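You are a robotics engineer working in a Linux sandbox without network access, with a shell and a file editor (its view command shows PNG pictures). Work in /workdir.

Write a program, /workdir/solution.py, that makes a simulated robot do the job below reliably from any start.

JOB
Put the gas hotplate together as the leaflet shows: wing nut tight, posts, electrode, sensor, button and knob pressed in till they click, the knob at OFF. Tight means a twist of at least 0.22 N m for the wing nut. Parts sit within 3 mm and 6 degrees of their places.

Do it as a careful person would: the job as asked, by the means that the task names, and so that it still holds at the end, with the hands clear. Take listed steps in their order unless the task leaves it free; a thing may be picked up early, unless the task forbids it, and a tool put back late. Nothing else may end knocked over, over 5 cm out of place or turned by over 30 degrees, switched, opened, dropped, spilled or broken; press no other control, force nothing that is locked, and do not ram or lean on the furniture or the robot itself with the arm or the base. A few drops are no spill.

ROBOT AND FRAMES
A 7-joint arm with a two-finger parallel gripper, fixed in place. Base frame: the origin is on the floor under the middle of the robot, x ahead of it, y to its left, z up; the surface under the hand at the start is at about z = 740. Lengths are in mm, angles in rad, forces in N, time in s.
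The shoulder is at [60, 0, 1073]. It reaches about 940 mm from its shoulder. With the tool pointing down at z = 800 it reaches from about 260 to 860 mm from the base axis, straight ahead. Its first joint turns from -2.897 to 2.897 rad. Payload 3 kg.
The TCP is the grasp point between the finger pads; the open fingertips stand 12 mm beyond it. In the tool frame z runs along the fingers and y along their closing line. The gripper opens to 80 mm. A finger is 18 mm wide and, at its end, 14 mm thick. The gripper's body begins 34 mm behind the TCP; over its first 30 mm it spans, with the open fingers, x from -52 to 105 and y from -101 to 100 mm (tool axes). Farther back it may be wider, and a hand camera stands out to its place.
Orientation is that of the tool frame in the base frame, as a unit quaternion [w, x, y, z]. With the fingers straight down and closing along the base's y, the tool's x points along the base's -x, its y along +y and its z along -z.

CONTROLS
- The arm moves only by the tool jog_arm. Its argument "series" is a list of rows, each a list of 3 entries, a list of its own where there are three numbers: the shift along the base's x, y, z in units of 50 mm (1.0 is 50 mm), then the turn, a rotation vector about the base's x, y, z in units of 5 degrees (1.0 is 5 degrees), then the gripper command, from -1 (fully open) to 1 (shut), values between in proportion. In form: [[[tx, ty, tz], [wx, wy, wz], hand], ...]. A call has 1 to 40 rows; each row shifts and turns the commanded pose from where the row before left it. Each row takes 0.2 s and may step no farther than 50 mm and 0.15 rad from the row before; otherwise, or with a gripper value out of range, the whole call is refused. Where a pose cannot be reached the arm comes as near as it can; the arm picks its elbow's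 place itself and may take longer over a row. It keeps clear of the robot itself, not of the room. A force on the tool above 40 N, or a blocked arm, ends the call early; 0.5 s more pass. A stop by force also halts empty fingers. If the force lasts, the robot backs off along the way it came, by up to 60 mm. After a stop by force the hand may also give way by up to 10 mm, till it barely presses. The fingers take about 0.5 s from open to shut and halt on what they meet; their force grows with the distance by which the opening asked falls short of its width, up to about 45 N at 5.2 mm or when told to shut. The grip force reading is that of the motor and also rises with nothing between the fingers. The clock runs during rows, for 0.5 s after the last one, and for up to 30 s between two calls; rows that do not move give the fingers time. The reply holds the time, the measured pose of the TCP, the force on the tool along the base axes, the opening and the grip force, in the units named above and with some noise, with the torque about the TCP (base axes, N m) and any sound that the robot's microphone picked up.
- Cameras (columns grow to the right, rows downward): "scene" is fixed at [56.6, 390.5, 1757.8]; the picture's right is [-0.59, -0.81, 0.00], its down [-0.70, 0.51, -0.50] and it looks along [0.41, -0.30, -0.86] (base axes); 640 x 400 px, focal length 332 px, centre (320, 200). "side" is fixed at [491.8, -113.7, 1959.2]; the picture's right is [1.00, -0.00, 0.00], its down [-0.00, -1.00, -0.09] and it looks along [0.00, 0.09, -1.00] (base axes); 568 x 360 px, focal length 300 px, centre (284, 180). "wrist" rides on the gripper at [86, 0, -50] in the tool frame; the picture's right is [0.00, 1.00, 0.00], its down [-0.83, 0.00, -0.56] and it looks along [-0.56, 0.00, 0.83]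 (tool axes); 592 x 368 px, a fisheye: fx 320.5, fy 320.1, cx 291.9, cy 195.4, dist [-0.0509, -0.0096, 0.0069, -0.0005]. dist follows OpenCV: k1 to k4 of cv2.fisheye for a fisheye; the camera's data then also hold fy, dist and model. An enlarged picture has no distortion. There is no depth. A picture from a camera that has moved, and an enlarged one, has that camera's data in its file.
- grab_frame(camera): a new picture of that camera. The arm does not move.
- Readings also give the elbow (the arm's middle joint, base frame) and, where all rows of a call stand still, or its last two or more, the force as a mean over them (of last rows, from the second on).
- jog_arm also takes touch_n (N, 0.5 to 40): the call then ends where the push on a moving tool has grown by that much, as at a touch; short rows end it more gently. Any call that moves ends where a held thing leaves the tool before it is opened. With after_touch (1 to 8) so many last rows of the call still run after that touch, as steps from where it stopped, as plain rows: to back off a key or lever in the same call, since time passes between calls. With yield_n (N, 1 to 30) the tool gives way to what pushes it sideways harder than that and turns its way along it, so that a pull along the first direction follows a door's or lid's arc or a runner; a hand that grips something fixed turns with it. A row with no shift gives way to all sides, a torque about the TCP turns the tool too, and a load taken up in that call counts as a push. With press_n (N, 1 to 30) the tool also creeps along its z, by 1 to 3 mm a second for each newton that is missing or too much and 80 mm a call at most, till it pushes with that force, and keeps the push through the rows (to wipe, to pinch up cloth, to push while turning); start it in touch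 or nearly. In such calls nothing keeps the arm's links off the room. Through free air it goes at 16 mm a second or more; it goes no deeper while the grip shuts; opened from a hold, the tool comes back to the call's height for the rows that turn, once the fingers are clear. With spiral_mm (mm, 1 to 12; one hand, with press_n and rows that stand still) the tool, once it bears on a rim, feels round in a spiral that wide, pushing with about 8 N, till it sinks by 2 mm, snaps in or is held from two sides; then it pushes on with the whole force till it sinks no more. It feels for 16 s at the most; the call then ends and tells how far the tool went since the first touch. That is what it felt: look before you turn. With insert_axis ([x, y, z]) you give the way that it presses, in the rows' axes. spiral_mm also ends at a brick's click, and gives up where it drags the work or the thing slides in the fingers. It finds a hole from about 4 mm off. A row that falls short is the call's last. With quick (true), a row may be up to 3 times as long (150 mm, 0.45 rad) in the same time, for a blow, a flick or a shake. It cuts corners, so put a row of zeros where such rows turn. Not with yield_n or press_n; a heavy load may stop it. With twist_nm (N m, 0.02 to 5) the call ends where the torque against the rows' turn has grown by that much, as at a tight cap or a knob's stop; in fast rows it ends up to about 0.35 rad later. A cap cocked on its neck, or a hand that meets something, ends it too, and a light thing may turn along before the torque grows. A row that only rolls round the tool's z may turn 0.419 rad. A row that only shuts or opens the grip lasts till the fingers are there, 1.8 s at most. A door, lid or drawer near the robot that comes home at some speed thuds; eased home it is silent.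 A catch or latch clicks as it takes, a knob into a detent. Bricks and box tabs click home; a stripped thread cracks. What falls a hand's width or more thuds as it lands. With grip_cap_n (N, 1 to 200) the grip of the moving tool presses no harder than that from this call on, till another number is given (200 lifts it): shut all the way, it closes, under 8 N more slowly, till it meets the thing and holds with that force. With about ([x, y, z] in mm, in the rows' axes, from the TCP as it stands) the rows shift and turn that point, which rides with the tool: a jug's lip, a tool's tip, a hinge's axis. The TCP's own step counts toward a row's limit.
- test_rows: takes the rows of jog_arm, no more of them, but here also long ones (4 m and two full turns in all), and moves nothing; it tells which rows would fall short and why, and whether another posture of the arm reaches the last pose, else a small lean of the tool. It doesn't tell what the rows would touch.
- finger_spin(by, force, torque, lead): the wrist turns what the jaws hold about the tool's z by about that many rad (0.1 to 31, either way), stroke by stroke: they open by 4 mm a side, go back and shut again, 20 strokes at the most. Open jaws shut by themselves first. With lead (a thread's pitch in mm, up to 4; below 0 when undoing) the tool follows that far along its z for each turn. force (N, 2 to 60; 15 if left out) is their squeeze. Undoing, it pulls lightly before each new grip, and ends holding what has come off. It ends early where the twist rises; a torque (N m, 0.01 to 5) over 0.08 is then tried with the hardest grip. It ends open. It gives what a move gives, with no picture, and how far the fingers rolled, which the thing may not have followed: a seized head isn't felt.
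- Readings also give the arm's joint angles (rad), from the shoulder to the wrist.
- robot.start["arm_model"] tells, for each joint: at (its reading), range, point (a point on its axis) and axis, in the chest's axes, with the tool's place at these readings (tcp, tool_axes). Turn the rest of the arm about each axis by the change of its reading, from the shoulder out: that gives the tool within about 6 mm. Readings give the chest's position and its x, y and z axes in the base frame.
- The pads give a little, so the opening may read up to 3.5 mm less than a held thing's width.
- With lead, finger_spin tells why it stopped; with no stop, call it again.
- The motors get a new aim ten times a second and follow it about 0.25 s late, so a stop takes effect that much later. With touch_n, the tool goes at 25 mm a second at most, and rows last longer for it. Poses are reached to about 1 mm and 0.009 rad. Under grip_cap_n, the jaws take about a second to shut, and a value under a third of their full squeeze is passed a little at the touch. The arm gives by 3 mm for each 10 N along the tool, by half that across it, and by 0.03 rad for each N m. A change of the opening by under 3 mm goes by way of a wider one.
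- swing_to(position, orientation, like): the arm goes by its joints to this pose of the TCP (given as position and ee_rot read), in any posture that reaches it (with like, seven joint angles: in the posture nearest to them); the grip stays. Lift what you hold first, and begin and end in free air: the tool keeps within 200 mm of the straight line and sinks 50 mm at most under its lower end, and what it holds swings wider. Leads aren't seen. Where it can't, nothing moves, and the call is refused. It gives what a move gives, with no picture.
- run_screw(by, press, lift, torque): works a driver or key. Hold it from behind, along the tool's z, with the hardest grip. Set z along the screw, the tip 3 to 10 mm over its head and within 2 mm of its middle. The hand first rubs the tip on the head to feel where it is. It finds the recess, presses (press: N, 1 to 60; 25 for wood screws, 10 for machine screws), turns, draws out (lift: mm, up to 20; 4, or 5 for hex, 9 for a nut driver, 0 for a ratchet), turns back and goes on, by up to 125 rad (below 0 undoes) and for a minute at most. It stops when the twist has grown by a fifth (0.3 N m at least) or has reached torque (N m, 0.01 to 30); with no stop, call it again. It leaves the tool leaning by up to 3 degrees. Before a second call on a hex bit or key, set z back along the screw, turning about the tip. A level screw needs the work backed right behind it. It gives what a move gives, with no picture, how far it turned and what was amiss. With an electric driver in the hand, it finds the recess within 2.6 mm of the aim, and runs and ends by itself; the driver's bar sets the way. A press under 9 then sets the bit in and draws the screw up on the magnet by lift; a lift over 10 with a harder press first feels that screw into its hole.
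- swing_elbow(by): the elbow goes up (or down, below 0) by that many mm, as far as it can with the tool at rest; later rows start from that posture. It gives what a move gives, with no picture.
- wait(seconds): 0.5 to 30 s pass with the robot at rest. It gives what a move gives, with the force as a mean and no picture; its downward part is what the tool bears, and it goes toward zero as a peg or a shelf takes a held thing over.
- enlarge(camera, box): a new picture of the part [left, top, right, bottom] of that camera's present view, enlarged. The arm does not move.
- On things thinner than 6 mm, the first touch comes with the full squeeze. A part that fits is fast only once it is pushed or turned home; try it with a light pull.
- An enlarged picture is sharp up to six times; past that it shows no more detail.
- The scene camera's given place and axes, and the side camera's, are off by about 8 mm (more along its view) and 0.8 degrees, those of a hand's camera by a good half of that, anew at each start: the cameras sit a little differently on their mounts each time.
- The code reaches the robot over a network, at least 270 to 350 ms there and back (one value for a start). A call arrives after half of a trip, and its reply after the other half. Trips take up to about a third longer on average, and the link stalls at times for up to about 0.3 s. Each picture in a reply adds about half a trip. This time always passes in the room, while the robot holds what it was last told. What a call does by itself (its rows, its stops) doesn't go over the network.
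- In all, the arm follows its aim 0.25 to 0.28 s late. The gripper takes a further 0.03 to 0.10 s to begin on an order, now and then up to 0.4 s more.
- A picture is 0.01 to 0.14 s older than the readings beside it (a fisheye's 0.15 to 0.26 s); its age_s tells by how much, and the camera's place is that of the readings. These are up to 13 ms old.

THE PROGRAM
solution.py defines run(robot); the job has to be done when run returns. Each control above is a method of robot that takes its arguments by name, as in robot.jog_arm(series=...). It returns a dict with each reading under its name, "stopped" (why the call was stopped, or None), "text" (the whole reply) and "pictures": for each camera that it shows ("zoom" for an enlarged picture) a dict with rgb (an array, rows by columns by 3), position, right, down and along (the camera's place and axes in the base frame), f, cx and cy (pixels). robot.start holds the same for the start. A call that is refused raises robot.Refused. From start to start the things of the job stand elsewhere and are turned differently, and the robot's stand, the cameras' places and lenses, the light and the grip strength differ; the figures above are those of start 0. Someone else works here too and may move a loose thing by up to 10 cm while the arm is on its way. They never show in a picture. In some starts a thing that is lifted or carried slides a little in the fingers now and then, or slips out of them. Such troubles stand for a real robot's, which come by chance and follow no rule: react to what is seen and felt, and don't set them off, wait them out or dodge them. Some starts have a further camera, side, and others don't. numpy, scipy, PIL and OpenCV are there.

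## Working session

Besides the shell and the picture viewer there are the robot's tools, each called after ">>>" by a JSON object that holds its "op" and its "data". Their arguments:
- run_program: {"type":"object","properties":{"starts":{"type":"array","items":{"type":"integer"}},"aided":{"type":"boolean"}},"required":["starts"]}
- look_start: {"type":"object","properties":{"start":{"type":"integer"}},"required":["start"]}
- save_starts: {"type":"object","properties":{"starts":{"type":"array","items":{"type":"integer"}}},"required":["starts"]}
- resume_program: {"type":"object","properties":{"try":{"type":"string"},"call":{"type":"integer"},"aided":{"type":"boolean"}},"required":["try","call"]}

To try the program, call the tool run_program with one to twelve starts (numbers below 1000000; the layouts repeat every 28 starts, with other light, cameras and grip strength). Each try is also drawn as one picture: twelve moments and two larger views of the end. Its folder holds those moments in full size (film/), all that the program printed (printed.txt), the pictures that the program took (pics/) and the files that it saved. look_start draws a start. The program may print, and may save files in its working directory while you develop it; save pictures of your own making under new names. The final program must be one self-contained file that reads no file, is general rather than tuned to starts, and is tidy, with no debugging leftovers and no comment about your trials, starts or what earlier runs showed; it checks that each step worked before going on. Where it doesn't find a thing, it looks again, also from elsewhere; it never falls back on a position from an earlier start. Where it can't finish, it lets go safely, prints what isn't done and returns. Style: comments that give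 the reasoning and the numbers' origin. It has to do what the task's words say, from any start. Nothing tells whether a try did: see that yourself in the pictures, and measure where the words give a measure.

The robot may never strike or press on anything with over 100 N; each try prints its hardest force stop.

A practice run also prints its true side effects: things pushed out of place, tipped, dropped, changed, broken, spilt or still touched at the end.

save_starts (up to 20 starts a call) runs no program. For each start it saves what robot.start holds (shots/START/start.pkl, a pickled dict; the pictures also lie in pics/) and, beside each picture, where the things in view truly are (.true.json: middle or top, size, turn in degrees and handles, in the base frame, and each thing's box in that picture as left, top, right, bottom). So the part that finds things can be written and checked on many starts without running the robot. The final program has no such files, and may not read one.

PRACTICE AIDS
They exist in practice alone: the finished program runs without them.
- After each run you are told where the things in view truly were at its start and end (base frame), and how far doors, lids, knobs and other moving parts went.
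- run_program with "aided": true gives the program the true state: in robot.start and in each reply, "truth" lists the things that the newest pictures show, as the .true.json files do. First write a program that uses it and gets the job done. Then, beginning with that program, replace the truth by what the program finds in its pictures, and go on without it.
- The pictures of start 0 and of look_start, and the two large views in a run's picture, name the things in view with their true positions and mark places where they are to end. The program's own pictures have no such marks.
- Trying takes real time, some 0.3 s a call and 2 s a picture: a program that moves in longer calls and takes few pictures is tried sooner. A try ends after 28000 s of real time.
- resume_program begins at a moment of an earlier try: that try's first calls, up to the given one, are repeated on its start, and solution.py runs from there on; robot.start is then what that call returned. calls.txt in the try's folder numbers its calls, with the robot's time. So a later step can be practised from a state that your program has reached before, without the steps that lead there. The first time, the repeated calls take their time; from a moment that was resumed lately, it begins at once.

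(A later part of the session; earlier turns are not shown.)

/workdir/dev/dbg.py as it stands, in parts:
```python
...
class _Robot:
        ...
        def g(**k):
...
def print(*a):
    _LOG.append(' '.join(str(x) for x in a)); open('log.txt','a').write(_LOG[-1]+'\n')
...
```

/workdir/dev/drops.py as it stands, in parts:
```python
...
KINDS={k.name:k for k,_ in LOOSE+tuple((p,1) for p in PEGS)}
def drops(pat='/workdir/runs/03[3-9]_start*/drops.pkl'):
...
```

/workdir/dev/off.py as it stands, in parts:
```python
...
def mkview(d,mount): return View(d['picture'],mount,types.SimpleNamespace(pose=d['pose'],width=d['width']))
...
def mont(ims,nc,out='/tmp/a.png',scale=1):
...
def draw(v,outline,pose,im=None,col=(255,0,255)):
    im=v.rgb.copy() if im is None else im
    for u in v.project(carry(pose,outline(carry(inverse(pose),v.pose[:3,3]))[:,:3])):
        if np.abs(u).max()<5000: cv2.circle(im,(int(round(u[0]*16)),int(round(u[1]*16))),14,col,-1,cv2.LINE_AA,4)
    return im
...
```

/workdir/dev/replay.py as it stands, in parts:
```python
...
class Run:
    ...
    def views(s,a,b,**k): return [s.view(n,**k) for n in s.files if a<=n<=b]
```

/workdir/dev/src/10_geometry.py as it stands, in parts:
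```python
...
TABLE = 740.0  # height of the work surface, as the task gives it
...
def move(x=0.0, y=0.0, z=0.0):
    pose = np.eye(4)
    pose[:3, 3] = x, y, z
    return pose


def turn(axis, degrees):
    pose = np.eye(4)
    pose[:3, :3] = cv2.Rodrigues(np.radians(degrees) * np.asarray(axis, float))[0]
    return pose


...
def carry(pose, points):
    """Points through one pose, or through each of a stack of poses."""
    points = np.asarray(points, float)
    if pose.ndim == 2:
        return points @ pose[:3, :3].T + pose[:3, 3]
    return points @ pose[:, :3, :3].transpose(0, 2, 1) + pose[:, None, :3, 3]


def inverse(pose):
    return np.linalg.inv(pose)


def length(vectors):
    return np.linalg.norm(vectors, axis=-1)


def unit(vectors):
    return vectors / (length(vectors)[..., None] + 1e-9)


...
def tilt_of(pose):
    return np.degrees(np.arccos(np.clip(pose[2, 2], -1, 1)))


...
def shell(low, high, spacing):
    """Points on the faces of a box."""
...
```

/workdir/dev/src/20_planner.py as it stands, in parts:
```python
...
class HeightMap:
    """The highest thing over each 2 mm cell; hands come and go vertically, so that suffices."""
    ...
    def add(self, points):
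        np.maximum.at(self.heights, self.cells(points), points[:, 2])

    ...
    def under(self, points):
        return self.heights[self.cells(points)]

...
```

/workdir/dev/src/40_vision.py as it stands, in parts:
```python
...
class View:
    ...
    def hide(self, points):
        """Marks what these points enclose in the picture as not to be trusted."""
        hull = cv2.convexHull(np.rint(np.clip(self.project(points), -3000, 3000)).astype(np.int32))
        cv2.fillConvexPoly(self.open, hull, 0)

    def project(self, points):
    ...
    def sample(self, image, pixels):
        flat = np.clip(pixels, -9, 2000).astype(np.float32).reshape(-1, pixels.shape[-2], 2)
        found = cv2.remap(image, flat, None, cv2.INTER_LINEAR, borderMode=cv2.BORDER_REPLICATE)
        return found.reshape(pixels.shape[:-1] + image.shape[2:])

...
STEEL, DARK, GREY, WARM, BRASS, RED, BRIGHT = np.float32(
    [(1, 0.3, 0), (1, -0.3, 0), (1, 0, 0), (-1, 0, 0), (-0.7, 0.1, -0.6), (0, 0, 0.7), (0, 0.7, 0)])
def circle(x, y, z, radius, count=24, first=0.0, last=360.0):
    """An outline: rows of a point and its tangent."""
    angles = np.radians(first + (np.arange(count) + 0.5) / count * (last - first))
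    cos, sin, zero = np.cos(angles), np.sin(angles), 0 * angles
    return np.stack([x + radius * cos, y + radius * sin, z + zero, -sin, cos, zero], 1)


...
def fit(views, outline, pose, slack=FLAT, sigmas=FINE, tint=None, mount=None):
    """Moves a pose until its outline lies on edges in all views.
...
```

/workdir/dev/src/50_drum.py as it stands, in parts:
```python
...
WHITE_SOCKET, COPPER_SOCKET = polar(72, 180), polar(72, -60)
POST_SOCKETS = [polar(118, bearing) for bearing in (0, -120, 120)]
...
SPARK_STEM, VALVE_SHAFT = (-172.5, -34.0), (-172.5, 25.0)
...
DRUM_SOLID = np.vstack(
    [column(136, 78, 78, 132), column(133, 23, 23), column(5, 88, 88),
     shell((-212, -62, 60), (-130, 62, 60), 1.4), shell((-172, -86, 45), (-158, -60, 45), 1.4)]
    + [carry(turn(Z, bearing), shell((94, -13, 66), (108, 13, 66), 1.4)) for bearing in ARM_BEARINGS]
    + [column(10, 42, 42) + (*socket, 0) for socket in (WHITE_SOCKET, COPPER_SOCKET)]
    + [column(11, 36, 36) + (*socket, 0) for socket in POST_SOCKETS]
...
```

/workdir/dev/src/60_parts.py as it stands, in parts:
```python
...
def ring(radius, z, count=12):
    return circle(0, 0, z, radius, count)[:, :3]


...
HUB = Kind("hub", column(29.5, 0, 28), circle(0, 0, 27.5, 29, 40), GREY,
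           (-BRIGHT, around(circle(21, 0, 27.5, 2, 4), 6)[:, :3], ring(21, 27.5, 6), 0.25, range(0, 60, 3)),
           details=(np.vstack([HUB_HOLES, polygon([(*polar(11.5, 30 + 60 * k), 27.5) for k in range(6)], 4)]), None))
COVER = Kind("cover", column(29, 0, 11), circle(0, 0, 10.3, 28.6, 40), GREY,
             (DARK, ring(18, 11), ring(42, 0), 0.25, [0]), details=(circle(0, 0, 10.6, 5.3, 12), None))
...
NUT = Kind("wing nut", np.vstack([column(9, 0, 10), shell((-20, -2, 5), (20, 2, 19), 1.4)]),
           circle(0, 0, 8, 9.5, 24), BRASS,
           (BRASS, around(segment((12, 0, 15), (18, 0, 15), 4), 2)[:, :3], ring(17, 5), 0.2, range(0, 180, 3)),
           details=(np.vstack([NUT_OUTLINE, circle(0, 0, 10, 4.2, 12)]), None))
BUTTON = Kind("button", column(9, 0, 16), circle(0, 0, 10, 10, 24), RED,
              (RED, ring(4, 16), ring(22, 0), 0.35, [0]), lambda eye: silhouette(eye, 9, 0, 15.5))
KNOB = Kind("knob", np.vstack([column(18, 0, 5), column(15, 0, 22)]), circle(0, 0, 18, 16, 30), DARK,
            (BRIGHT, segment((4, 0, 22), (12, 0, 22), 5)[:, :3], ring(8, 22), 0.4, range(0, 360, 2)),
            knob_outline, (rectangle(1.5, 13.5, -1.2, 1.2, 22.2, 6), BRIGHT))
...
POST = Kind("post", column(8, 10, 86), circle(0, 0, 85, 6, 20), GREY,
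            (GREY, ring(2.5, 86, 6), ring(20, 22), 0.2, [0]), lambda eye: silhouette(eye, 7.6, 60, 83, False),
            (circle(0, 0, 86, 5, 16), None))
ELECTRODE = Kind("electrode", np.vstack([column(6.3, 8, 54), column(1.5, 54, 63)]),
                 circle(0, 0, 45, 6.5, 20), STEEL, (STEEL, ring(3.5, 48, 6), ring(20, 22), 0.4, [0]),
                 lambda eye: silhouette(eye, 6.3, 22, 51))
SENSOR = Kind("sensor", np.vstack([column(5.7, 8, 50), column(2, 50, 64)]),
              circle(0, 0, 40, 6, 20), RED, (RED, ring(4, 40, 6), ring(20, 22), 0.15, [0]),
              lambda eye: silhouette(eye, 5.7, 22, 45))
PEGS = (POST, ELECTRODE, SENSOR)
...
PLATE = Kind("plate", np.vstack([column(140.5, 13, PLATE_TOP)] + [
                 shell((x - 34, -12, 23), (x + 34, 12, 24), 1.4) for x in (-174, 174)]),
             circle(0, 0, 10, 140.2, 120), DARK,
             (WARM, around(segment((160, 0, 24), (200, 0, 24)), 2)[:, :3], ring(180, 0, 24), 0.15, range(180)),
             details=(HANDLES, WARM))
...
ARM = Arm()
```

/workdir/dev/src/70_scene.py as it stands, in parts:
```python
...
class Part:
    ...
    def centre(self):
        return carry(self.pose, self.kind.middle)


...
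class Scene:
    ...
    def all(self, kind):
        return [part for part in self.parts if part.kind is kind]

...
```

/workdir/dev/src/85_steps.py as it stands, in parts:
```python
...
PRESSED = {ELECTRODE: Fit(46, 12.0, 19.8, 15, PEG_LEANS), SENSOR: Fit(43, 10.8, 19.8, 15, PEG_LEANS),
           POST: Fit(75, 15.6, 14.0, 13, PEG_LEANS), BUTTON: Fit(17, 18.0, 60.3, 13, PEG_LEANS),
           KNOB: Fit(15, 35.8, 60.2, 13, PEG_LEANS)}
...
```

```bash
cd /workdir; ls dev/src; cat dev/src/00*; cat dev/hunt.py dev/drops.py dev/dbg.py dev/build.sh dev/f.sh dev/sub.py dev/replay.py
```

```text
10_geometry.py
20_planner.py
30_hand.py
40_vision.py
50_drum.py
60_parts.py
70_scene.py
80_moves.py
85_steps.py
90_run.py
exec(open('/workdir/dev/drops.py').read())
def lathe(*profile): return np.vstack([ring(r,z,20) for r,z in profile])
def block(lo,hi): return shell(lo,hi,1000)
PIECES={'post':[lathe((4,10),(4,22)),lathe((7.8,22),(7.8,79),(5,86))],
 'electrode':[lathe((3,8),(3,22)),lathe((6.3,22),(6.3,51),(3.5,54)),lathe((1.2,54),(1.2,63))],
 'sensor':[lathe((2.3,8),(2.3,22)),lathe((5.7,22),(5.7,44),(3,47)),lathe((3,47),(3,58),(1,64))],
 'button':[lathe((9,0),(9,15.5))],'knob':[lathe((18,0),(18,6)),lathe((16,6),(16,19),(15,21.5))],
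 'wing nut':[lathe((9,0),(9,10)),block((8,-2,4),(19.5,2,18)),block((-19.5,-2,4),(-8,2,18))],
 'hub':[lathe((29.3,0),(29.3,27.5))],'cover':[lathe((28.8,0),(28.8,10.5))],'burner arm':[block((-48.5,-6.5,-5.5),(48.5,6.5,5.5))]}
CORE={'post':[(0,0,z) for z in np.linspace(26,82,10)],'electrode':[(0,0,z) for z in np.linspace(25,51,8)],'sensor':[(0,0,z) for z in np.linspace(24,44,8)],
 'button':ring(4,8,6),'knob':ring(9,10,8),'wing nut':[(x,0,z) for x,z in((-16,13),(-12,9),(-6,5),(6,5),(12,9),(16,13))]+[(0,6,5),(0,-6,5)],'hub':ring(17,14,10),'cover':ring(17,6,10),'burner arm':[(x,0,0) for x in np.linspace(-44,44,12)]}
THICK={'post':7.8,'electrode':6.3,'sensor':5.7,'button':9,'knob':17,'wing nut':5,'hub':25,'cover':25,'burner arm':7}
TINT={'post':STEEL,'electrode':np.float32((.5,.7,0)),'sensor':RED,'button':RED,'knob':DARK,'wing nut':BRASS,'hub':DARK,'cover':DARK,'burner arm':STEEL}
def contour(pieces,eye):
    ahead=unit(pieces[0].mean(0)-eye); right=unit(np.cross(ahead,(0.3,0.5,0.81))); axes=np.array([right,np.cross(right,ahead)]).T
    def flat(p): return np.float32(1000*((p-eye)@axes)/((p-eye)@ahead)[:,None])
    hulls=[piece[cv2.convexHull(flat(piece),returnPoints=False)[:,0]] for piece in pieces]
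    rows=[]
    for k,hull in enumerate(hulls):
        loop=np.vstack([hull,hull[:1]]); run=np.r_[0,np.cumsum(length(np.diff(flat(loop),axis=0)))]
        at=np.arange(2,run[-1],2500/length(hull[0]-eye)); i=np.searchsorted(run,at)-1
        pts=loop[i]+((at-run[i])/(run[i+1]-run[i]))[:,None]*(loop[i+1]-loop[i])
        keep=np.ones(len(pts),bool)
        for j,o in enumerate(hulls):
            if j!=k: keep&=np.array([cv2.pointPolygonTest(flat(o),tuple(map(float,u)),True)<-1.5 for u in flat(pts)])
        rows.append(np.hstack([pts,unit(loop[i+1]-loop[i])])[keep])
    return np.vstack(rows)
RESTS={'post':(0,90),'electrode':(0,90),'sensor':(0,90),'button':(0,90,180),'knob':(0,95,180),'wing nut':(0,90,129),'hub':(0,180),'cover':(0,180),'burner arm':(0,90)}
def hunt(name,views,world,centre,reach,holes=()):
    core=np.array(CORE[name],float); mid=core.mean(0); core=core-mid; maps=[]; spin=90*(name=='wing nut')
    skin=KINDS[name].solid; skin=np.vstack([np.vstack(PIECES[name])[::3],skin[np.random.choice(len(skin),0)]]+[np.linspace(p[k],p[len(p)//2+k if len(p)>8 else 7-k],7)[1:-1] for p in PIECES[name] for k in ((0,10) if len(p)>8 else (0,1,2,3))])-mid
    for v in views:
        s=THICK[name]*v.lens['f']/length(centre-v.pose[:3,3]); sh=v.hues@TINT[name]; op=v.open.astype(np.float32)
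        b=lambda sg: cv2.GaussianBlur(sh*op,(0,0),sg)/(cv2.GaussianBlur(op,(0,0),sg)+1e-3)
        m=(b(0.4*s)-b(1.6*s))*op; maps.append(np.tanh(m/.25))
    def like(P):
        val=np.array([np.concatenate([v.sample(m,v.project(q)) for q in np.array_split(P,len(P)//30000+1)]) for v,m in zip(views,maps)])
        return (val.mean(0)+val.min(0)).mean(1)/2
    def build(h):
        P=np.tile(np.eye(4),(len(h),1,1)); P[:,:3,:3]=Rotation.from_euler('ZYZ',np.c_[h[:,2:4],np.full(len(h),spin)],True).as_matrix(); P[:,:2,3]=h[:,:2]
        q=carry(P,skin); P[:,2,3]=(world.under(q)-q[...,2]).max(1); return P
    rests=np.array(RESTS[name])
    def score(h):
        P=build(h); return like(carry(P,core))*np.where(np.isin(h[:,3],rests),1,.8)
    N=200000
    c=centre+np.random.uniform(-reach,reach,(N,3)); c[:,2]=TABLE+np.random.uniform(4,105,N)
    val=like(c[:,None])-(c[:,2]<world.under(c))
    c=np.repeat(c[np.argsort(-val)[:3000]],12,0); n=len(c)
    h=np.c_[c[:,:2],np.random.uniform(0,360,n),np.where(np.random.rand(n)<.6,np.random.choice(rests,n),np.random.uniform(0,180,n))]
    s=score(h); k=np.argsort(-s)[:400]; h,s=h[k],s[k]
    for sp in np.geomspace(1,.15,20):
        noise=np.random.normal(0,sp,(6,*h.shape))*(5,5,15,10); noise[:,np.isin(h[:,3],rests),3]=0
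        h2=h+noise; s2=score(h2.reshape(-1,4)).reshape(6,-1); j=s2.argmax(0); i=np.arange(len(h)); w=s2[j,i]>s
        h[w],s[w]=h2[j,i][w],s2[j,i][w]
    picks=[]; P=build(h)
    for k in np.argsort(-s):
        if all(length(P[k,:3,3]-P[j,:3,3])>12 or P[k,:3,2]@P[j,:3,2]<.8 for j in picks): picks.append(k)
    found=[]; pieces=[p-mid for p in PIECES[name]]
    G=[(P[k],h[k,3] in rests) for k in picks[:10]]+[(build(np.array([[*h[k,:2],h[k,2]+180,180-h[k,3]]]))[0],180-h[k,3] in rests) for k in picks[:3]]+[(g@move(*mid),None) for g in holes]
    for g,rest in G:
        F=move(*g[:3,3]); body=[carry(inverse(F)@g,p) for p in pieces]
        slack=(6,6,.5,.5,.5,15) if rest else (2,2,3,6,6,15) if rest is None else (6,6,3,6,6,15)
        pose,sup=fit(views,partial(contour,body),F,slack,(5,3.5,2.5,1.5,1,.7),TINT[name]); pose=pose@inverse(F)@g
        sc=like(carry(pose,core)[None])[0]
        found.append((sup*np.clip(sc/.3,0,1)*(.85 if rest is False else 1),sup,sc,pose@move(*-mid)))
    return sorted(found,key=lambda f:-f[0])
if __name__=='__main__':
    ims=[]
    for d in drops():
        name=d['kind']; views=[mkview(a,d['mount']) for a in d['after']]; W=HeightMap(); W.add(carry(d['drum'],DRUM_SOLID))
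        for k,p,f in d['parts']:
            W.add(carry(p,KINDS[k].solid))
            if k in('burner arm','post','electrode','sensor') and name!='cover':
                for v in views: v.hide(carry(p,KINDS[k].solid[::7]))
        for o in d['old']:
            for v in views: v.hide(np.array(o)+shell((-10,-10,-25),(10,10,25),100))
        t=time.time(); hint=carry(d['at'],KINDS[name].middle); seat=d['at'].copy(); so=min([WHITE_SOCKET,COPPER_SOCKET,*POST_SOCKETS,SPARK_STEM,VALVE_SHAFT] if name!='wing nut' else [(0,0)],key=lambda p:length(carry(d['drum'],(*p,0))[:2]-hint[:2])); up=PRESSED[KINDS[name]].raised if name!='wing nut' else 79; holes=[d['drum']@move(*so,up+z)@turn(Z,y) for z in (2,7) for y in (range(0,180,30) if name=='wing nut' else [0])]; F=hunt(name,views,W,hint,110,holes); f=F[0]; P=np.vstack(PIECES[name]); c=carry(f[3],(P.min(0)+P.max(0))/2)
        other=[g[0] for g in F if length(carry(g[3],P.mean(0))-carry(f[3],P.mean(0)))>10]; flip=[g[0] for g in F if g[3][:3,2]@f[3][:3,2]<.5]
        print(d['name'][5:],'%.2f %.2f %.2f next %.2f flip %.2f'%(*f[:3],max(other+[0]),max(flip+[0])),'tilt %.0f'%tilt_of(f[3]),(d['true']['tilt'],np.array(d['true']['centre'])-c) if d['true'] else carry(inverse(d['drum']),c),'%.0fs'%(time.time()-t))
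        v=views[1]; im=draw(v,partial(contour,PIECES[name]),f[3]); u=np.clip(v.project(c).astype(int),100,np.array(im.shape[1::-1])-100); ims.append(im[u[1]-100:u[1]+100,u[0]-100:u[0]+100])
    mont(ims,8)
exec(open('/workdir/dev/off.py').read())
NAMES={'hub':'hub','cover':'cover','wing nut':'wing nut','button':'button','knob':'knob','post':'post','electrode':'electrode','sensor':'sensor','burner arm':'burner arm','plate':'crepe'}
KINDS={k.name:k for k,_ in LOOSE+tuple((p,1) for p in PEGS)}
def drops(pat='/workdir/runs/03[3-9]_start*/drops.pkl'):
    for f in sorted(glob.glob(pat)):
        old=[]
        for j,d in enumerate(pickle.load(open(f,'rb'))):
            T=[t for t in d['after'][0]['truth2'] if NAMES[d['kind']] in t['name'] and length(carry(inverse(d['drum']),t['centre'])[:2])<200 and all(length(np.subtract(t['centre'],o))>4 for o in old)]
            d['true']=T[0] if T else None; d['name']=f.split('/')[-2][4:]+':%d '%j+d['kind']; d['old']=list(old)
            if T: old.append(T[0]['centre'])
            yield d


# ---- dev instrumentation
import time as _time, traceback as _tb, pickle as _pk
np.set_printoptions(precision=1,suppress=True,linewidth=220)
_S=dict(calls=0,t=0,truth=[],aided=False,views=[])
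def _wrap(cls,name,after=None,before=None):
    old=getattr(cls,name)
    def new(self,*a,**k):
        if before: before(self,*a,**k)
        r=old(self,*a,**k)
        if after: after(self,r,*a,**k)
        return r
    setattr(cls,name,new)
def _p(*a): print('   [%d %.0fs]'%(_S['calls'],_S['t']),*a)
class _Robot:
    def __init__(s,r): s._r=r; s.start=r.start; s.Refused=r.Refused; _S['aided']='truth' in r.start
    def __getattr__(s,n):
        f=getattr(s._r,n)
        def g(**k):
            r=f(**k); _S['calls']+=1; _S['t']=r.get('time_s',_S['t'])
            _S['tq']=r.get('wrist_torque',_S.get('tq'))
            if 'truth' in r: _S['truth']=r['truth']
            for l in r['text'].split('\n'):
                if l.startswith('heard') : _p(l)
            if r['stopped'] and 'touch_n' not in k: _p(n,'STOPPED',r['stopped'])
            if n=='finger_spin' or 'spiral_mm' in k: _p(n,[l for l in r['text'].split('\n') if not l.startswith(('joint','elbow','chest','ee_rot','time'))])
            return r
        return g
_NAMES={'hub':'hub','cover':'cover','wing nut':'wing nut','button':'button','knob':'knob','post':'post','electrode':'electrode','sensor':'sensor','burner arm':'burner arm','plate':'crepe'}
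def _true(kind,pose):
    if not _S['aided'] or kind.name not in _NAMES: return ''
    c=carry(pose,(0,0,-5.5) if kind is ARM else (0,0,(kind.solid[:,2].min()*(kind in PEGS)+kind.solid[:,2].max())/2))
    T=[t for t in _S['truth'] if _NAMES[kind.name] in t['name']]
    if not T: return 'no truth'
    t=min(T,key=lambda t:length(np.array(t['centre'])-c))
    return 'true-est %s yaw %s/%.0f tilt %s/%.0f'%(np.array(t['centre'])-c,t['yaw'],yaw_of(pose),t['tilt'],tilt_of(pose))
def _loc(S,p): return carry(inverse(S.drum),p.centre).round()
_wrap(Scene,'calibrate',lambda s,r:_p('drum',s.drum[:3,3],'%.2f'%yaw_of(s.drum),'mount',s.eye.mount[:3,3],difference(s.eye.mount,np.eye(4))[1],'table',carry(inverse(s.drum),s.table[:3,3])))
_wrap(Scene,'take_stock',lambda s,r,v:_p('stock',' '.join('%s%s'%(p.kind.name[-4:],_loc(s,p)[:2].astype(int)) for p in s.parts if not p.fitted)))
_wrap(Scene,'locate',lambda s,p,*a:_p('located',p.kind.name,_loc(s,p),('roll %d flat %s'%(ARM.uppermost(p.pose),p.flat)) if p.kind is ARM else '',_true(p.kind,p.pose)))
_wrap(Scene,'search',lambda s,r,k,v,w,c=None,reach=0,**kw:(c is not None and (not r or reach>50)) and _p('search',k.name,reach,len(r)))
_wrap(Scene,'check_drum',lambda s,r:_p('drum',s.drum[:3,3],'%.2f'%yaw_of(s.drum)))
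_wrap(Mover,'lower',lambda s,r,g,f,**k:(k.get('step')!=5 or r>1.5) and _p('lower %.1f N gap %.1f'%(f,r),s.hand.force,'w',s.hand.width))
def _g(s,part,T,w): _p('grasp',part.kind.name,'cost %.1f tilt %.0f open %.0f'%(T.cost,180-tilt_of(T.pose),T.opening),('askew',s.debug) if T.askew else '')
_wrap(Mover,'grasp',lambda s,r,*a:_p('held w',s.hand.width),_g)
def _f(s,goal,part,*a):
    if _S['aided']:
        s.hand.robot.grab_frame(camera='wrist'); _p('in hand',_true(part.kind,s.hand.pose@inverse(s.grip)),'w',s.hand.width)
_wrap(Mover,'fetch',_f)
_wrap(Assembly,'plan_arm',lambda s,r,a:_p('plan',r[0]))
_run=run
def run(robot):
    t0=_time.process_time()
    try: _run(_Robot(robot))
    except Exception: print(_tb.format_exc()[-1500:])
    import resource; _p('end cpu %.0f mem %d'%(_time.process_time()-t0,resource.getrusage(0).ru_maxrss/1000))
def _wp(s):
    r=s.hand.robot.grab_frame(camera='wrist'); f=s.hand.force
    if _S['aided']:
        r=s.hand.robot.grab_frame(camera='scene'); _p('plate',_true(PLATE,s.hand.pose@inverse(s.mover.grip)),f,_S.get('tq'),'w',s.hand.width,[(t['centre'],t['yaw'],t['tilt']) for t in r['truth'] if 'drum' in t['name']])
Assembly.watch_plate=_wp
_wrap(Scene,'check_plate',lambda s,r,p:_p('check plate',difference(r,p.pose),_true(PLATE,p.pose)))
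_ach=achieve
def achieve(job,name,step):
    try: ok=_ach(job,name,step)
    except Exception:
        print(_tb.format_exc()[-900:]); ok=False
        job.mover.held=None; job.hand.release(60); job.hand.rise(60)
    if not ok: print('!!! GAVE UP',name)
    return ok or name not in ('survey','hub')

_wrap(Assembly,'fit_nut',lambda s,r:_p('travel %.1f'%s.dbg_nut))
_wrap(Mover,'feel_for_hole',lambda s,r,*a:_p('spiral gap %.1f'%r))
def _rec(s):
    if s.held is not None and s.hand.load is None:
        D=inverse(s.scene.drum); _p('DROP',s.held.kind.name,'hand',carry(D,s.hand.pose[:3,3]).round(),'from',carry(D,s.origin[0][:3,3]).round())
        if _S['aided']:
            T=[]
            for c in ('scene','wrist'):
                T+=[(tuple(carry(D,t['centre']).round()),t['tilt']) for t in s.hand.robot.grab_frame(camera=c)['truth'] if _NAMES[s.held.kind.name] in t['name']]
            known=[carry(D,p.centre) for p in s.scene.all(s.held.kind)]
            _p('  now',[(np.array(c),t) for c,t in set(T) if all(length((k-c)[:2])>10 for k in known)])
_wrap(Mover,'recover',None,_rec)
import builtins as _b, collections as _c
_LOG=[]
def print(*a):
    _LOG.append(' '.join(str(x) for x in a)); open('log.txt','a').write(_LOG[-1]+'\n')
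_run2=run
def run(robot):
    open('log.txt','w').close()
    _run2(robot)
    _b.print([l for l in _LOG if l.startswith(('!!!','Not done'))], 'drops',sum('DROP' in l for l in _LOG),'troubles',sum(not l.startswith((' ','!','T')) and not l.endswith('done') for l in _LOG),_LOG[-1])
#!/bin/bash
cd /workdir; cat dev/src/*.py $@ > solution.py; python3 -m pyflakes solution.py 2>/dev/null; python3 -c "import ast;ast.parse(open('solution.py').read())"
#!/bin/bash
sed -E 's/true-est/d/; s/burner //g; s/located/loc/; s/ +/ /g; s/ [0-9]+s\]/]/; s/\[ /[/g; s/ tilt 0\/0//; s/flat //' $1/log.txt | grep -v "\] drum \[[^m]*$\|plan seat\|plan stand\|finger_spin \['\|jog_arm \['" | cut -c1-${2:-110}
def sub(f,*pairs):
    p='/workdir/dev/src/'+f; s=open(p).read()
    for a,b in pairs:
        if isinstance(a,tuple):
            i=s.index(a[0]); j=s.index(a[1],i) if a[1] else len(s); s=s[:i]+b+s[j:]
        else:
            assert s.count(a)==1,(f,a,s.count(a)); s=s.replace(a,b)
    open(p,'w').write(s)
exec(open('/workdir/dev/off.py').read())
import re,json
def pic(f):
    p=json.load(open(f[:-4]+'.json')); p['rgb']=np.array(Image.open(f).convert('RGB')); return p
class Run:
    def __init__(s,d):
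        s.d=d; s.log=open(d+'/log.txt').read().split('\n')
        calls=[l.split() for l in open(d+'/calls.txt') if l[0].isdigit()]
        F=sorted((f for f in glob.glob(d+'/pics/*.png') if '/000_' not in f),key=lambda f:int(f.split('/')[-1].split('_')[0])); n=[int(c[0]) for c in calls if c[3] in('grab_frame','enlarge')]
        assert len(F)==len(n); s.files=dict(zip(n,F))
        m=[l for l in s.log if 'mount' in l][0]; a=[float(x) for x in re.findall(r'-?\d+\.\d*',m.split('] ',1)[1])]
        s.drum=upright(*a[:4]); s.mount=twist(a[4:10]); s.table=s.drum@move(*a[10:12])
    def view(s,k,width=80,tool=None):
        p=pic(s.files[k]); v=View(p,s.mount,types.SimpleNamespace(pose=np.eye(4),width=width))
        if 'dist' in p: tool=v.nominal@inverse(CAMERA)
        return View(p,s.mount,types.SimpleNamespace(pose=move(z=5000) if tool is None else tool,width=width))
    def views(s,a,b,**k): return [s.view(n,**k) for n in s.files if a<=n<=b]cat: 'dev/src/00*': No such file or directory
```

```bash
cd /workdir; cat dev/off.py dev/offscene.py dev/dropx.py dev/late.py; ls runs | tail -30; df -h . | tail -1
```

```text
import glob,pickle,time,types,sys
from PIL import Image
exec(''.join(open(f).read() for f in sorted(glob.glob('/workdir/dev/src/*.py'))))
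np.set_printoptions(precision=1,suppress=True,linewidth=200)
LOGS={int(f.split('start')[1].split('/')[0]):f for f in glob.glob('/workdir/runs/0[12][09]_start*/log.pkl')}
def mkview(d,mount): return View(d['picture'],mount,types.SimpleNamespace(pose=d['pose'],width=d['width']))
def load(n):
    L=pickle.load(open(LOGS[n],'rb'))
    for k in L:
        if isinstance(L[k],list) and k!='truth': L[k]=[mkview(d,L['mount']) for d in L[k]]
    return L
def mont(ims,nc,out='/tmp/a.png',scale=1):
    ims=[np.clip(i,0,255).astype(np.uint8) for i in ims]
    if scale!=1: ims=[cv2.resize(i,None,fx=scale,fy=scale,interpolation=cv2.INTER_AREA) for i in ims]
    h=max(i.shape[0] for i in ims); w=max(i.shape[1] for i in ims)
    W=np.zeros((h*((len(ims)+nc-1)//nc),w*nc,3),np.uint8)
    for k,i in enumerate(ims):
        if i.ndim==2: i=np.dstack([i]*3)
        W[k//nc*h:k//nc*h+i.shape[0],k%nc*w:k%nc*w+i.shape[1]]=i
    Image.fromarray(W).save(out)
def draw(v,outline,pose,im=None,col=(255,0,255)):
    im=v.rgb.copy() if im is None else im
    for u in v.project(carry(pose,outline(carry(inverse(pose),v.pose[:3,3]))[:,:3])):
        if np.abs(u).max()<5000: cv2.circle(im,(int(round(u[0]*16)),int(round(u[1]*16))),14,col,-1,cv2.LINE_AA,4)
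    return im
def fit_shape(inst,make,par,slack=FLAT,sigmas=(4,3,2,1.5,1,1,.7,.7),free=None,tint=None):
    """inst: list of [views,pose]; make(par)->outline"""
    par=dict(par); keys=free or list(par)
    for sg in sigmas:
        H=np.eye(len(keys))*.3; g=np.zeros(len(keys)); sup=[]
        for it in inst:
            it[1],s=fit(it[0],make(par),it[1],slack,(sg,sg),tint); sup.append(s)
            for v in it[0]:
                e=carry(inverse(it[1]),v.pose[:3,3]); m=make(par)(e); P=carry(it[1],m[:,:3])
                px,n,off,w,seen=v.edges(P,m[:,3:]@it[1][:3,:3].T,np.ceil(2.5*sg+1),tint); J=[]
                for k in keys:
                    m2=make({**par,k:par[k]+.01})(e)
                    J.append(((v.project(carry(it[1],m2[:,:3]))[seen]-px)*n).sum(1)*100 if len(m2)==len(m) else 0*n[:,0])
                J=np.array(J).T; near=w*np.exp(-.5*(off/sg)**2); M=near.sum(1); t=(near*off).sum(1)/(M+1e-9); W=M/(M+.15)
                H+=(J.T*W)@J; g+=(J.T*W)@t
        for k,d in zip(keys,np.linalg.solve(H,g)): par[k]+=d
    print({k:round(float(x),2) for k,x in par.items()},np.round(sup,2).tolist()); return par
def close(L,name): return [(k,L[k],[t for t in L['truth'] if tuple(t['centre'])==k[2]][0]) for k in L if isinstance(k,tuple) and name in k[1]]

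def tpose(t,z=None): return upright(*t['centre'][:2],TABLE if z is None else z,t['yaw'])
def ortho(views,frame,xs,ys,cell,z):
    x,y=np.meshgrid(np.arange(*xs,cell),np.arange(*ys,cell)); acc=0;ws=0
    for v in views:
        px=v.project(carry(frame,np.stack([x,y,0*x+z],-1))); c=v.sample(v.rgb,px).astype(float); s=v.sample(v.open,px)>0; e=carry(inverse(frame),v.pose[:3,3])
        w=s*np.exp(-np.hypot(x-e[0],y-e[1])/15); acc=acc+c*w[...,None]; ws=ws+w
    return (acc/(ws[...,None]+1e-30))[::-1]
exec(open('/workdir/dev/off.py').read())
SC=pickle.load(open('/workdir/dev/sc2.pkl','rb')); K={k.name:k for k,_ in LOOSE+tuple((p,1) for p in PEGS)}
def job(n):
    st=pickle.load(open(f'/workdir/shots/{n}/start.pkl','rb')); J=Assembly(types.SimpleNamespace(start=st)); S=J.scene; d=SC[n]
    S.drum,S.table=d['drum'],d['table']; S.room.heights=d['room']; S.parts=[]
    for k,p,f in d['parts']:
        S.parts.append(Part(K[k],p)); S.parts[-1].flat=f
    return J

# ---- data: parts let go on purpose in the drum, with pictures before and after
import random as _r
DATA=[]
def _shots(job,target,keep=None):
    S,E,out=job.scene,job.eye,[]
    y=yaw_of(S.drum)
    for k,(b,t) in enumerate(((y+180,3),(y+120,22),(y+240,22))):
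        W=S.map(floor=TABLE+125)
        if keep: job.hand.travel(W,keep[k]['aim'],keep[k]['q'])
        else: E.aim(W,target+40*Z,260,[(b,t),(b,10)],blind=True)
        rec={}
        rob=job.hand.robot; old=rob._r.enlarge
        class Tap:
            start=rob.start
            def enlarge(s,**k):
                r=rob.enlarge(**k); rec['picture']=r['pictures']['zoom']; rec['truth']=r.get('truth'); return r
        job.hand.robot=Tap(); E.picture(target,185); job.hand.robot=rob
        rec['truth2']=rob.grab_frame(camera='wrist').get('truth') if keep and k==0 else None
        out.append(dict(rec,pose=job.hand.pose,width=job.hand.width,aim=job.hand.aim,q=job.hand.q))
    return out
def _drop(job,kind,seat,grips,width,heights,part=None):
    S,M,H=job.scene,job.mover,job.hand
    c=carry(S.drum,(-25 if kind not in (KNOB,BUTTON) else -150,0,50))
    H.set_opening(80); before=_shots(job,c)
    part=part or S.locate(kind)
    T=M.plan(part,grips,width,seat)
    M.grasp(part,T,width); H.reach(move(z=25)@H.aim,step=5)
    h=_r.uniform(*heights); off=_r.choice([0,0,10,30])*np.array(polar(1,_r.uniform(0,360)))
    goal=move(*off,0)@T.target@M.grip
    M.hover(S.map(floor=TABLE+60),goal,T.end,h+25+40*(length(off)>0)); H.go(move(z=h+40*(length(off)>0))@goal,step=8)
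    M.held=None; H.load=None; H.opening=width+6; H.go(H.aim,settle=3); H.rise(100); H.set_opening(80)
    after=_shots(job,c,before)
    DATA.append(dict(kind=kind.name,before=before,after=after,drum=S.drum,mount=job.eye.mount,at=move(z=h)@goal@inverse(M.grip),parts=[(p.kind.name,p.pose,p.fitted) for p in S.parts]))
    _pk.dump(DATA,open('drops.pkl','wb'))
    D=inverse(S.drum)
    _p('dropped',kind.name,'h %.0f'%h,off,[(carry(D,t['centre']).round(),t['tilt']) for t in after[0]['truth2'] if _NAMES[kind.name] in t['name'] and length(carry(D,t['centre'])[:2])<200])
def _drop_pressed(job,kind,place):
    how=PRESSED[kind]
    _drop(job,kind,any_way_round(job.scene.drum@move(*place,how.raised)),grips_from_above(how.height,leans=how.leans),how.width,(how.entry+4,how.entry+35))
_ls=leaflet_steps
def leaflet_steps(job):
    st=[s for s in _ls(job) if s[0].startswith(('survey','hub','burner','cover'))]
    st+=[('nut',lambda:_drop(job,NUT,any_way_round(job.scene.drum@move(z=73.5)),grips_from_above(14,(0,180)),16.6,(20,45)))]
    for k,p in [(ELECTRODE,WHITE_SOCKET),(SENSOR,COPPER_SOCKET),*((POST,s) for s in POST_SOCKETS),(BUTTON,SPARK_STEM),(KNOB,VALVE_SHAFT)]:
        st+=[(k.name,partial(_drop_pressed,job,k,p))]
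    return st

_ls=leaflet_steps
def leaflet_steps(job): return [s for s in _ls(job) if not s[0].startswith(('burner','cover','wing'))]
020_start9
021_start0
022_start0
023_start0
024_start0
025_start0
026_start0
027_start1
028_start0
029_start0
030_start0
030_start1
030_start2
030_start5
031_start10
031_start11
031_start3
031_start4
031_start5
031_start6
031_start7
031_start8
032_start0
032_start1
032_start12
032_start5
033_start13
033_start2
033_start7
033_start9
/dev/vda        252G  3.3G   78G   4% /
```

View /workdir/start0/pics/000_side.png

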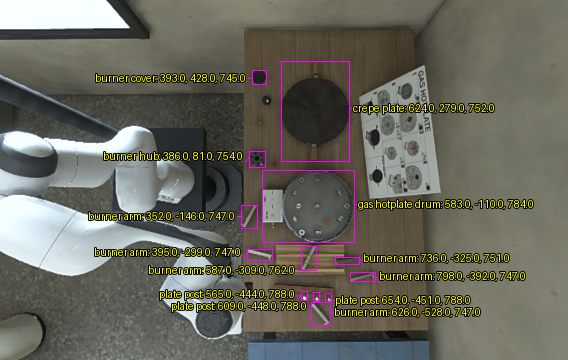

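```bash
cd /workdir; cp -r dev/src dev/src_033; cat > dev/src/65_fallen.py <<'EOF'
# ---------------------------------------------------------------- parts that have fallen

def lathe(*profile):
    """A round piece, from pairs of a radius and a height."""
    return np.array([ring(radius, z, 20) for radius, z in profile])


def slab(x0, x1, half_width, z0, z1):
    return np.array([[(x, y, z) for y in (-half_width, half_width) for z in (z0, z1)] for x in (x0, x1)], float)


def contour(pieces, eye):
    """The outline that convex pieces show together, as seen from the eye."""
    ahead = unit(pieces[0].mean(0) - eye)
    right = unit(np.cross(ahead, (0.3, 0.5, 0.81)))

    def flat(points):
        return np.float32(1000 * (points - eye) @ np.c_[right, np.cross(right, ahead)] / ((points - eye) @ ahead)[:, None])

    hulls = [piece[cv2.convexHull(flat(piece), returnPoints=False)[:, 0]] for piece in pieces]
    rows = []
    for hull in hulls:
        sides = np.roll(hull, -1, 0) - hull
        spans = length(flat(hull + sides) - flat(hull))
        ends = np.cumsum(spans)
        along = np.arange(2, ends[-1], 2500 / length(hull[0] - eye))  # a point every 2.5 mm
        k = np.searchsorted(ends, along)
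        points = hull[k] + (1 - (ends[k] - along) / spans[k])[:, None] * sides[k]
        others = [flat(other) for other in hulls if other is not hull]
        outside = [all(cv2.pointPolygonTest(other, pixel, True) < -1.5 for other in others)
                   for pixel in flat(points).tolist()]
        rows.append(np.hstack([points, unit(sides[k])])[outside])
    return np.vstack(rows)


class Body:
    """A part as a few convex pieces, for finding it in any attitude and on any ground."""

    def __init__(self, pieces, core, thickness, tint, rests, width, holds=(16,), spin=0):
        self.core = np.array(core, float)  # points deep inside, which show its colour from every side
        self.middle = self.core.mean(0)
        self.pieces = [piece.reshape(-1, 3) for piece in pieces]
        ribs = [np.linspace(piece[0], piece[-1], 7)[1:-1, ::len(piece[0]) // 4] for piece in pieces]
        self.skin = np.vstack([piece[::1 + len(piece) // 30] for piece in self.pieces]
                              + [rib.reshape(-1, 3) for rib in ribs])
        self.thickness, self.tint = thickness, tint
        self.rests = rests  # the tilts at which it lies on level ground
        self.width, self.holds = width, holds  # the width read when it is held across its axis, and where along that
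        self.spin = spin  # how it is turned about its axis when it lies

    def likeness(self, views, centre):
        """A function that rates sets of points by how much a thing of this size and tint stands out there."""
        maps = []
        for view in views:
            size = self.thickness * view.lens["f"] / length(centre - view.pose[:3, 3])
            shown = np.float32(view.open)
            inner, outer = (cv2.GaussianBlur(view.hues @ self.tint * shown, (0, 0), share * size)
                            / (cv2.GaussianBlur(shown, (0, 0), share * size) + 1e-3) for share in (0.4, 1.6))
            maps.append(np.tanh((inner - outer) * shown / 0.25))

        def rate(points):
            batches = np.array_split(points, len(points) // 30000 + 1)
            values = np.array([np.concatenate([view.sample(image, view.project(batch)) for batch in batches])
                               for view, image in zip(views, maps)])
            return (values.mean(0) + values.min(0)).mean(1) / 2
        return rate

    def dropped(self, ground, states):
        """Poses for rows of x, y, yaw and tilt, each let down till it touches the ground."""
        poses = np.tile(np.eye(4), (len(states), 1, 1))
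        angles = np.c_[states[:, 2:], np.full(len(states), self.spin)]
        poses[:, :3, :3] = Rotation.from_euler("ZYZ", angles, True).as_matrix()
        poses[:, :2, 3] = states[:, :2] - (poses[:, :3, :3] @ self.middle)[:, :2]
        skin = carry(poses, self.skin)
        poses[:, 2, 3] = (ground.under(skin) - skin[..., 2]).max(1)
        return poses

    def likely_states(self, rate, ground, centre, reach):
        """Random states at the likeliest places, improved step by step; the best few that differ."""
        def score(states):
            return rate(carry(self.dropped(ground, states), self.core)) * np.where(resting(states), 1, 0.8)

        def resting(states):
            return np.isin(states[:, 3], self.rests)

        places = np.random.uniform((*centre[:2] - reach, TABLE + 4), (*centre[:2] + reach, TABLE + 110), (200000, 3))
        places = places[np.argsort((places[:, 2] < ground.under(places)) - rate(places[:, None]))[:3000], :2]
        count = 12 * len(places)
        tilts = np.where(np.random.rand(count) < 0.6, np.random.choice(self.rests, count), np.random.rand(count) * 180)
        states = np.c_[np.repeat(places, 12, 0), np.random.rand(count) * 360, tilts]
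        states = states[np.argsort(-score(states))[:400]]
        for spread in np.geomspace(1, 0.15, 20):
            noise = np.random.normal(0, spread, (7, *states.shape)) * (5, 5, 15, 10)
            noise[0], noise[:, resting(states), 3] = 0, 0
            scores = score((states + noise).reshape(-1, 4)).reshape(7, -1)
            states = states + noise[scores.argmax(0), np.arange(len(states))]
        states = states[np.argsort(-scores.max(0))]
        axes, picks = self.dropped(ground, states)[:, :3, 2], []
        for k, state in enumerate(states):
            if all(length(state[:2] - states[j, :2]) > 12 or axes[k] @ axes[j] < 0.8 for j in picks):
                picks.append(k)
        turned = states[picks[:3]] * (1, 1, 1, -1) + (0, 0, 180, 180)  # the core alone does not tell the ends apart
        return np.vstack([states[picks[:10]], turned])

    def find(self, views, ground, centre, reach, seats):
        """Scores and poses near centre, the best first; it may also have dropped into one of the seats."""
        rate = self.likeness(views, centre)
        states = self.likely_states(rate, ground, centre, reach)
        guesses = [(pose, 1.0, (6, 6, 0.5, 0.5, 0.5, 15)) if tilt in self.rests else (pose, 0.85, (6, 6, 3, 6, 6, 15))
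                   for pose, tilt in zip(self.dropped(ground, states), states[:, 3])]
        guesses += [(move(z=up) @ seat, 1.15, (2, 2, 3, 3, 3, 15)) for seat in seats for up in (1, 7)
                    if length((carry(seat, self.middle) - centre)[:2]) < reach]
        found = []
        for guess, prior, slack in guesses:
            frame = move(*carry(guess, self.middle))
            pieces = [carry(inverse(frame) @ guess, piece) for piece in self.pieces]
            fitted, support = fit(views, partial(contour, pieces), frame, slack, (5, 3.5, 2.5, 1.5, 1, 0.7), self.tint)
            pose = fitted @ inverse(frame) @ guess
            found.append((prior * support * np.clip(rate(carry(pose, self.core)[None])[0] / 0.3, 0, 1), pose))
        return sorted(found, key=lambda f: -f[0])


BODIES = {
    POST: Body([lathe((4, 10), (4, 22)), lathe((7.8, 22), (7.8, 79), (5, 86))],
               np.linspace(26 * Z, 82 * Z, 10), 7.8, STEEL, (90,), 15.6, (65, 50)),
    ELECTRODE: Body([lathe((3, 8), (3, 22)), lathe((6.3, 22), (6.3, 51), (3.5, 54)), lathe((1.2, 54), (1.2, 63))],
                    np.linspace(25 * Z, 51 * Z, 8), 6.3, GREY / 2 + BRIGHT, (90,), 12.0, (48, 40)),
    SENSOR: Body([lathe((2.3, 8), (2.3, 22)), lathe((5.7, 22), (5.7, 44), (3, 47))],
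                 np.linspace(24 * Z, 44 * Z, 8), 5.7, RED, (90,), 10.8, (43, 37)),
    BUTTON: Body([lathe((9, 0), (9, 15.5))], ring(4, 8, 6), 9, RED, (0, 90, 180), 18.0),
    KNOB: Body([lathe((18, 0), (18, 6)), lathe((16, 6), (16, 19), (15, 21.5))], ring(9, 10, 8), 17, DARK,
               (0, 95, 180), 35.8),
    NUT: Body([lathe((9, 0), (9, 10)), slab(8, 19.5, 2, 4, 18), slab(-19.5, -8, 2, 4, 18)],
              [(side * x, y * side, z) for side in (1, -1) for x, y, z in ((16, 0, 13), (12, 0, 9), (6, 0, 5), (0, 6, 5))],
              5, BRASS, (0, 90, 129), 38.0, spin=90),
    HUB: Body([lathe((29.3, 0), (29.3, 27.5))], ring(17, 14, 10), 25, DARK, (0, 90), 58.3),
    COVER: Body([lathe((28.8, 0), (28.8, 10.5))], ring(17, 6, 10), 25, DARK, (0,), 57.3),
    ARM: Body([slab(-48.5, 48.5, 6.5, -5.5, 5.5)], np.linspace(-44 * X, 44 * X, 12), 7, STEEL, (0, 90), 12.4),
    PLATE: Body([lathe((133, 0), (140, 6), (140, 14))], ring(120, 12, 16), 25, DARK, (0,), 22.0)}


EOF
cat > dev/h2.py <<'EOF'
exec(open('/workdir/dev/drops.py').read())
ims=[]
for d in drops():
    name=d['kind']; kind=KINDS[name]; B=BODIES[kind]; views=[mkview(a,d['mount']) for a in d['after']]; W=HeightMap(); W.add(carry(d['drum'],DRUM_SOLID))
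    for k,p,f in d['parts']:
        W.add(carry(p,KINDS[k].solid))
        if k in('burner arm','post','electrode','sensor') and kind in PEGS+(ARM,):
            for v in views: v.hide(carry(p,KINDS[k].solid[::7]))
    for o in d['old']:
        for v in views: v.hide(np.array(o)+shell((-10,-10,-25),(10,10,25),100))
    if kind in (POST,ELECTRODE,ARM):
        for v in views:
            for a in range(0,360,10): v.hide(carry(d['drum'],np.vstack([circle(0,0,77,r,2,a-5,a+15)[:,:3] for r in (131,137)])))
    t=time.time(); hint=carry(d['at'],kind.middle); so=min([WHITE_SOCKET,COPPER_SOCKET,*POST_SOCKETS,SPARK_STEM,VALVE_SHAFT] if name!='wing nut' else [(0,0)],key=lambda p:length(carry(d['drum'],(*p,0))[:2]-hint[:2])); up=PRESSED[kind].raised if name!='wing nut' else 79
    holes=[d['drum']@move(*so,up)@turn(Z,y) for y in (range(0,180,30) if name=='wing nut' else [0])]
    F=B.find(views,W,hint,110,holes); f=F[0]; P=np.vstack(B.pieces); c=carry(f[1],(P.min(0)+P.max(0))/2)
    other=[g[0] for g in F if length(carry(g[1],P.mean(0))-carry(f[1],P.mean(0)))>10]; flip=[g[0] for g in F if g[1][:3,2]@f[1][:3,2]<.5]
    print(d['name'][5:],'%.2f next %.2f flip %.2f'%(f[0],max(other+[0]),max(flip+[0])),'tilt %.0f'%tilt_of(f[1]),(d['true']['tilt'],np.array(d['true']['centre'])-c) if d['true'] else carry(inverse(d['drum']),c),'%.0fs'%(time.time()-t))
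    v=views[1]; im=draw(v,partial(contour,B.pieces),f[1]); u=np.clip(v.project(c).astype(int),100,np.array(im.shape[1::-1])-100); ims.append(im[u[1]-100:u[1]+100,u[0]-100:u[0]+100])
mont(ims,8)
EOF
python3 dev/h2.py
```

```text
13:0 wing nut 0.83 next 0.27 flip 0.59 tilt 5 (0, array([-0.6, -0.1, -1.3])) 4s
13:1 electrode 0.70 next 0.20 flip 0.53 tilt 5 (10, array([0.6, 1.7, 4.5])) 3s
13:2 sensor 0.53 next 0.29 flip 0.34 tilt 14 (0, array([ 3.1, -0.4,  8.7])) 2s
13:3 post 0.38 next 0.12 flip 0.12 tilt 1 (0, array([ 0.1, -0.4,  0.7])) 3s
13:4 post 0.56 next 0.29 flip 0.42 tilt 3 (0, array([-0. , -2.3, -1.3])) 3s
13:5 post 0.18 next 0.17 flip 0.17 tilt 1 (90, array([  0.2, -53.1, -28.3])) 3s
13:6 button 1.01 next 0.33 flip 0.63 tilt 14 [-170.8  -33.9   68.8] 2s
13:7 knob 0.82 next 0.28 flip 0.50 tilt 3 [-173.    25.7   71.9] 2s
2:0 wing nut 0.87 next 0.27 flip 0.53 tilt 2 (0, array([-0.8, -1.4, -0.9])) 4s
2:1 electrode 0.67 next 0.16 flip 0.47 tilt 6 (0, array([1.9, 0.4, 5.2])) 3s
2:2 sensor 0.53 next 0.00 flip 0.34 tilt 6 (11, array([ 0.3, -0.7, 11.7])) 2s
2:3 post 0.17 next 0.14 flip 0.15 tilt 141 (90, array([ 41.9,   5.3, -25.5])) 2s
2:4 post 0.28 next 0.24 flip 0.24 tilt 91 (0, array([  79.7, -104.7,    3.7])) 3s
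2:5 post 0.33 next 0.32 flip 0.32 tilt 120 (61, array([-4.2,  8.4,  2.2])) 3s
2:6 button 0.61 next 0.00 flip 0.61 tilt 0 [-123.6  -88.3    8.5] 2s
2:7 knob 0.80 next 0.00 flip 0.59 tilt 1 [-153.5   46.7   71.1] 3s
7:0 wing nut 0.69 next 0.00 flip 0.60 tilt 129 (129, array([0.1, 0.9, 0.7])) 4s
7:1 electrode 0.81 next 0.07 flip 0.55 tilt 8 (10, array([-1.1,  1.4,  4.1])) 3s
7:2 sensor 0.65 next 0.43 flip 0.62 tilt 4 (0, array([-1.6, -0.3,  8.9])) 2s
7:3 post 0.69 next 0.62 flip 0.62 tilt 90 (90, array([ 0.1, -0.4,  0.3])) 2s
7:4 post 0.37 next 0.30 flip 0.30 tilt 90 (99, array([-0.9,  3.2, -8.4])) 3s
7:5 post 0.31 next 0.31 flip 0.31 tilt 90 (90, array([11.2, -3.4, -0.1])) 2s
7:6 knob 0.72 next 0.00 flip 0.46 tilt 0 [-160.5   -2.5   70.7] 2s
```

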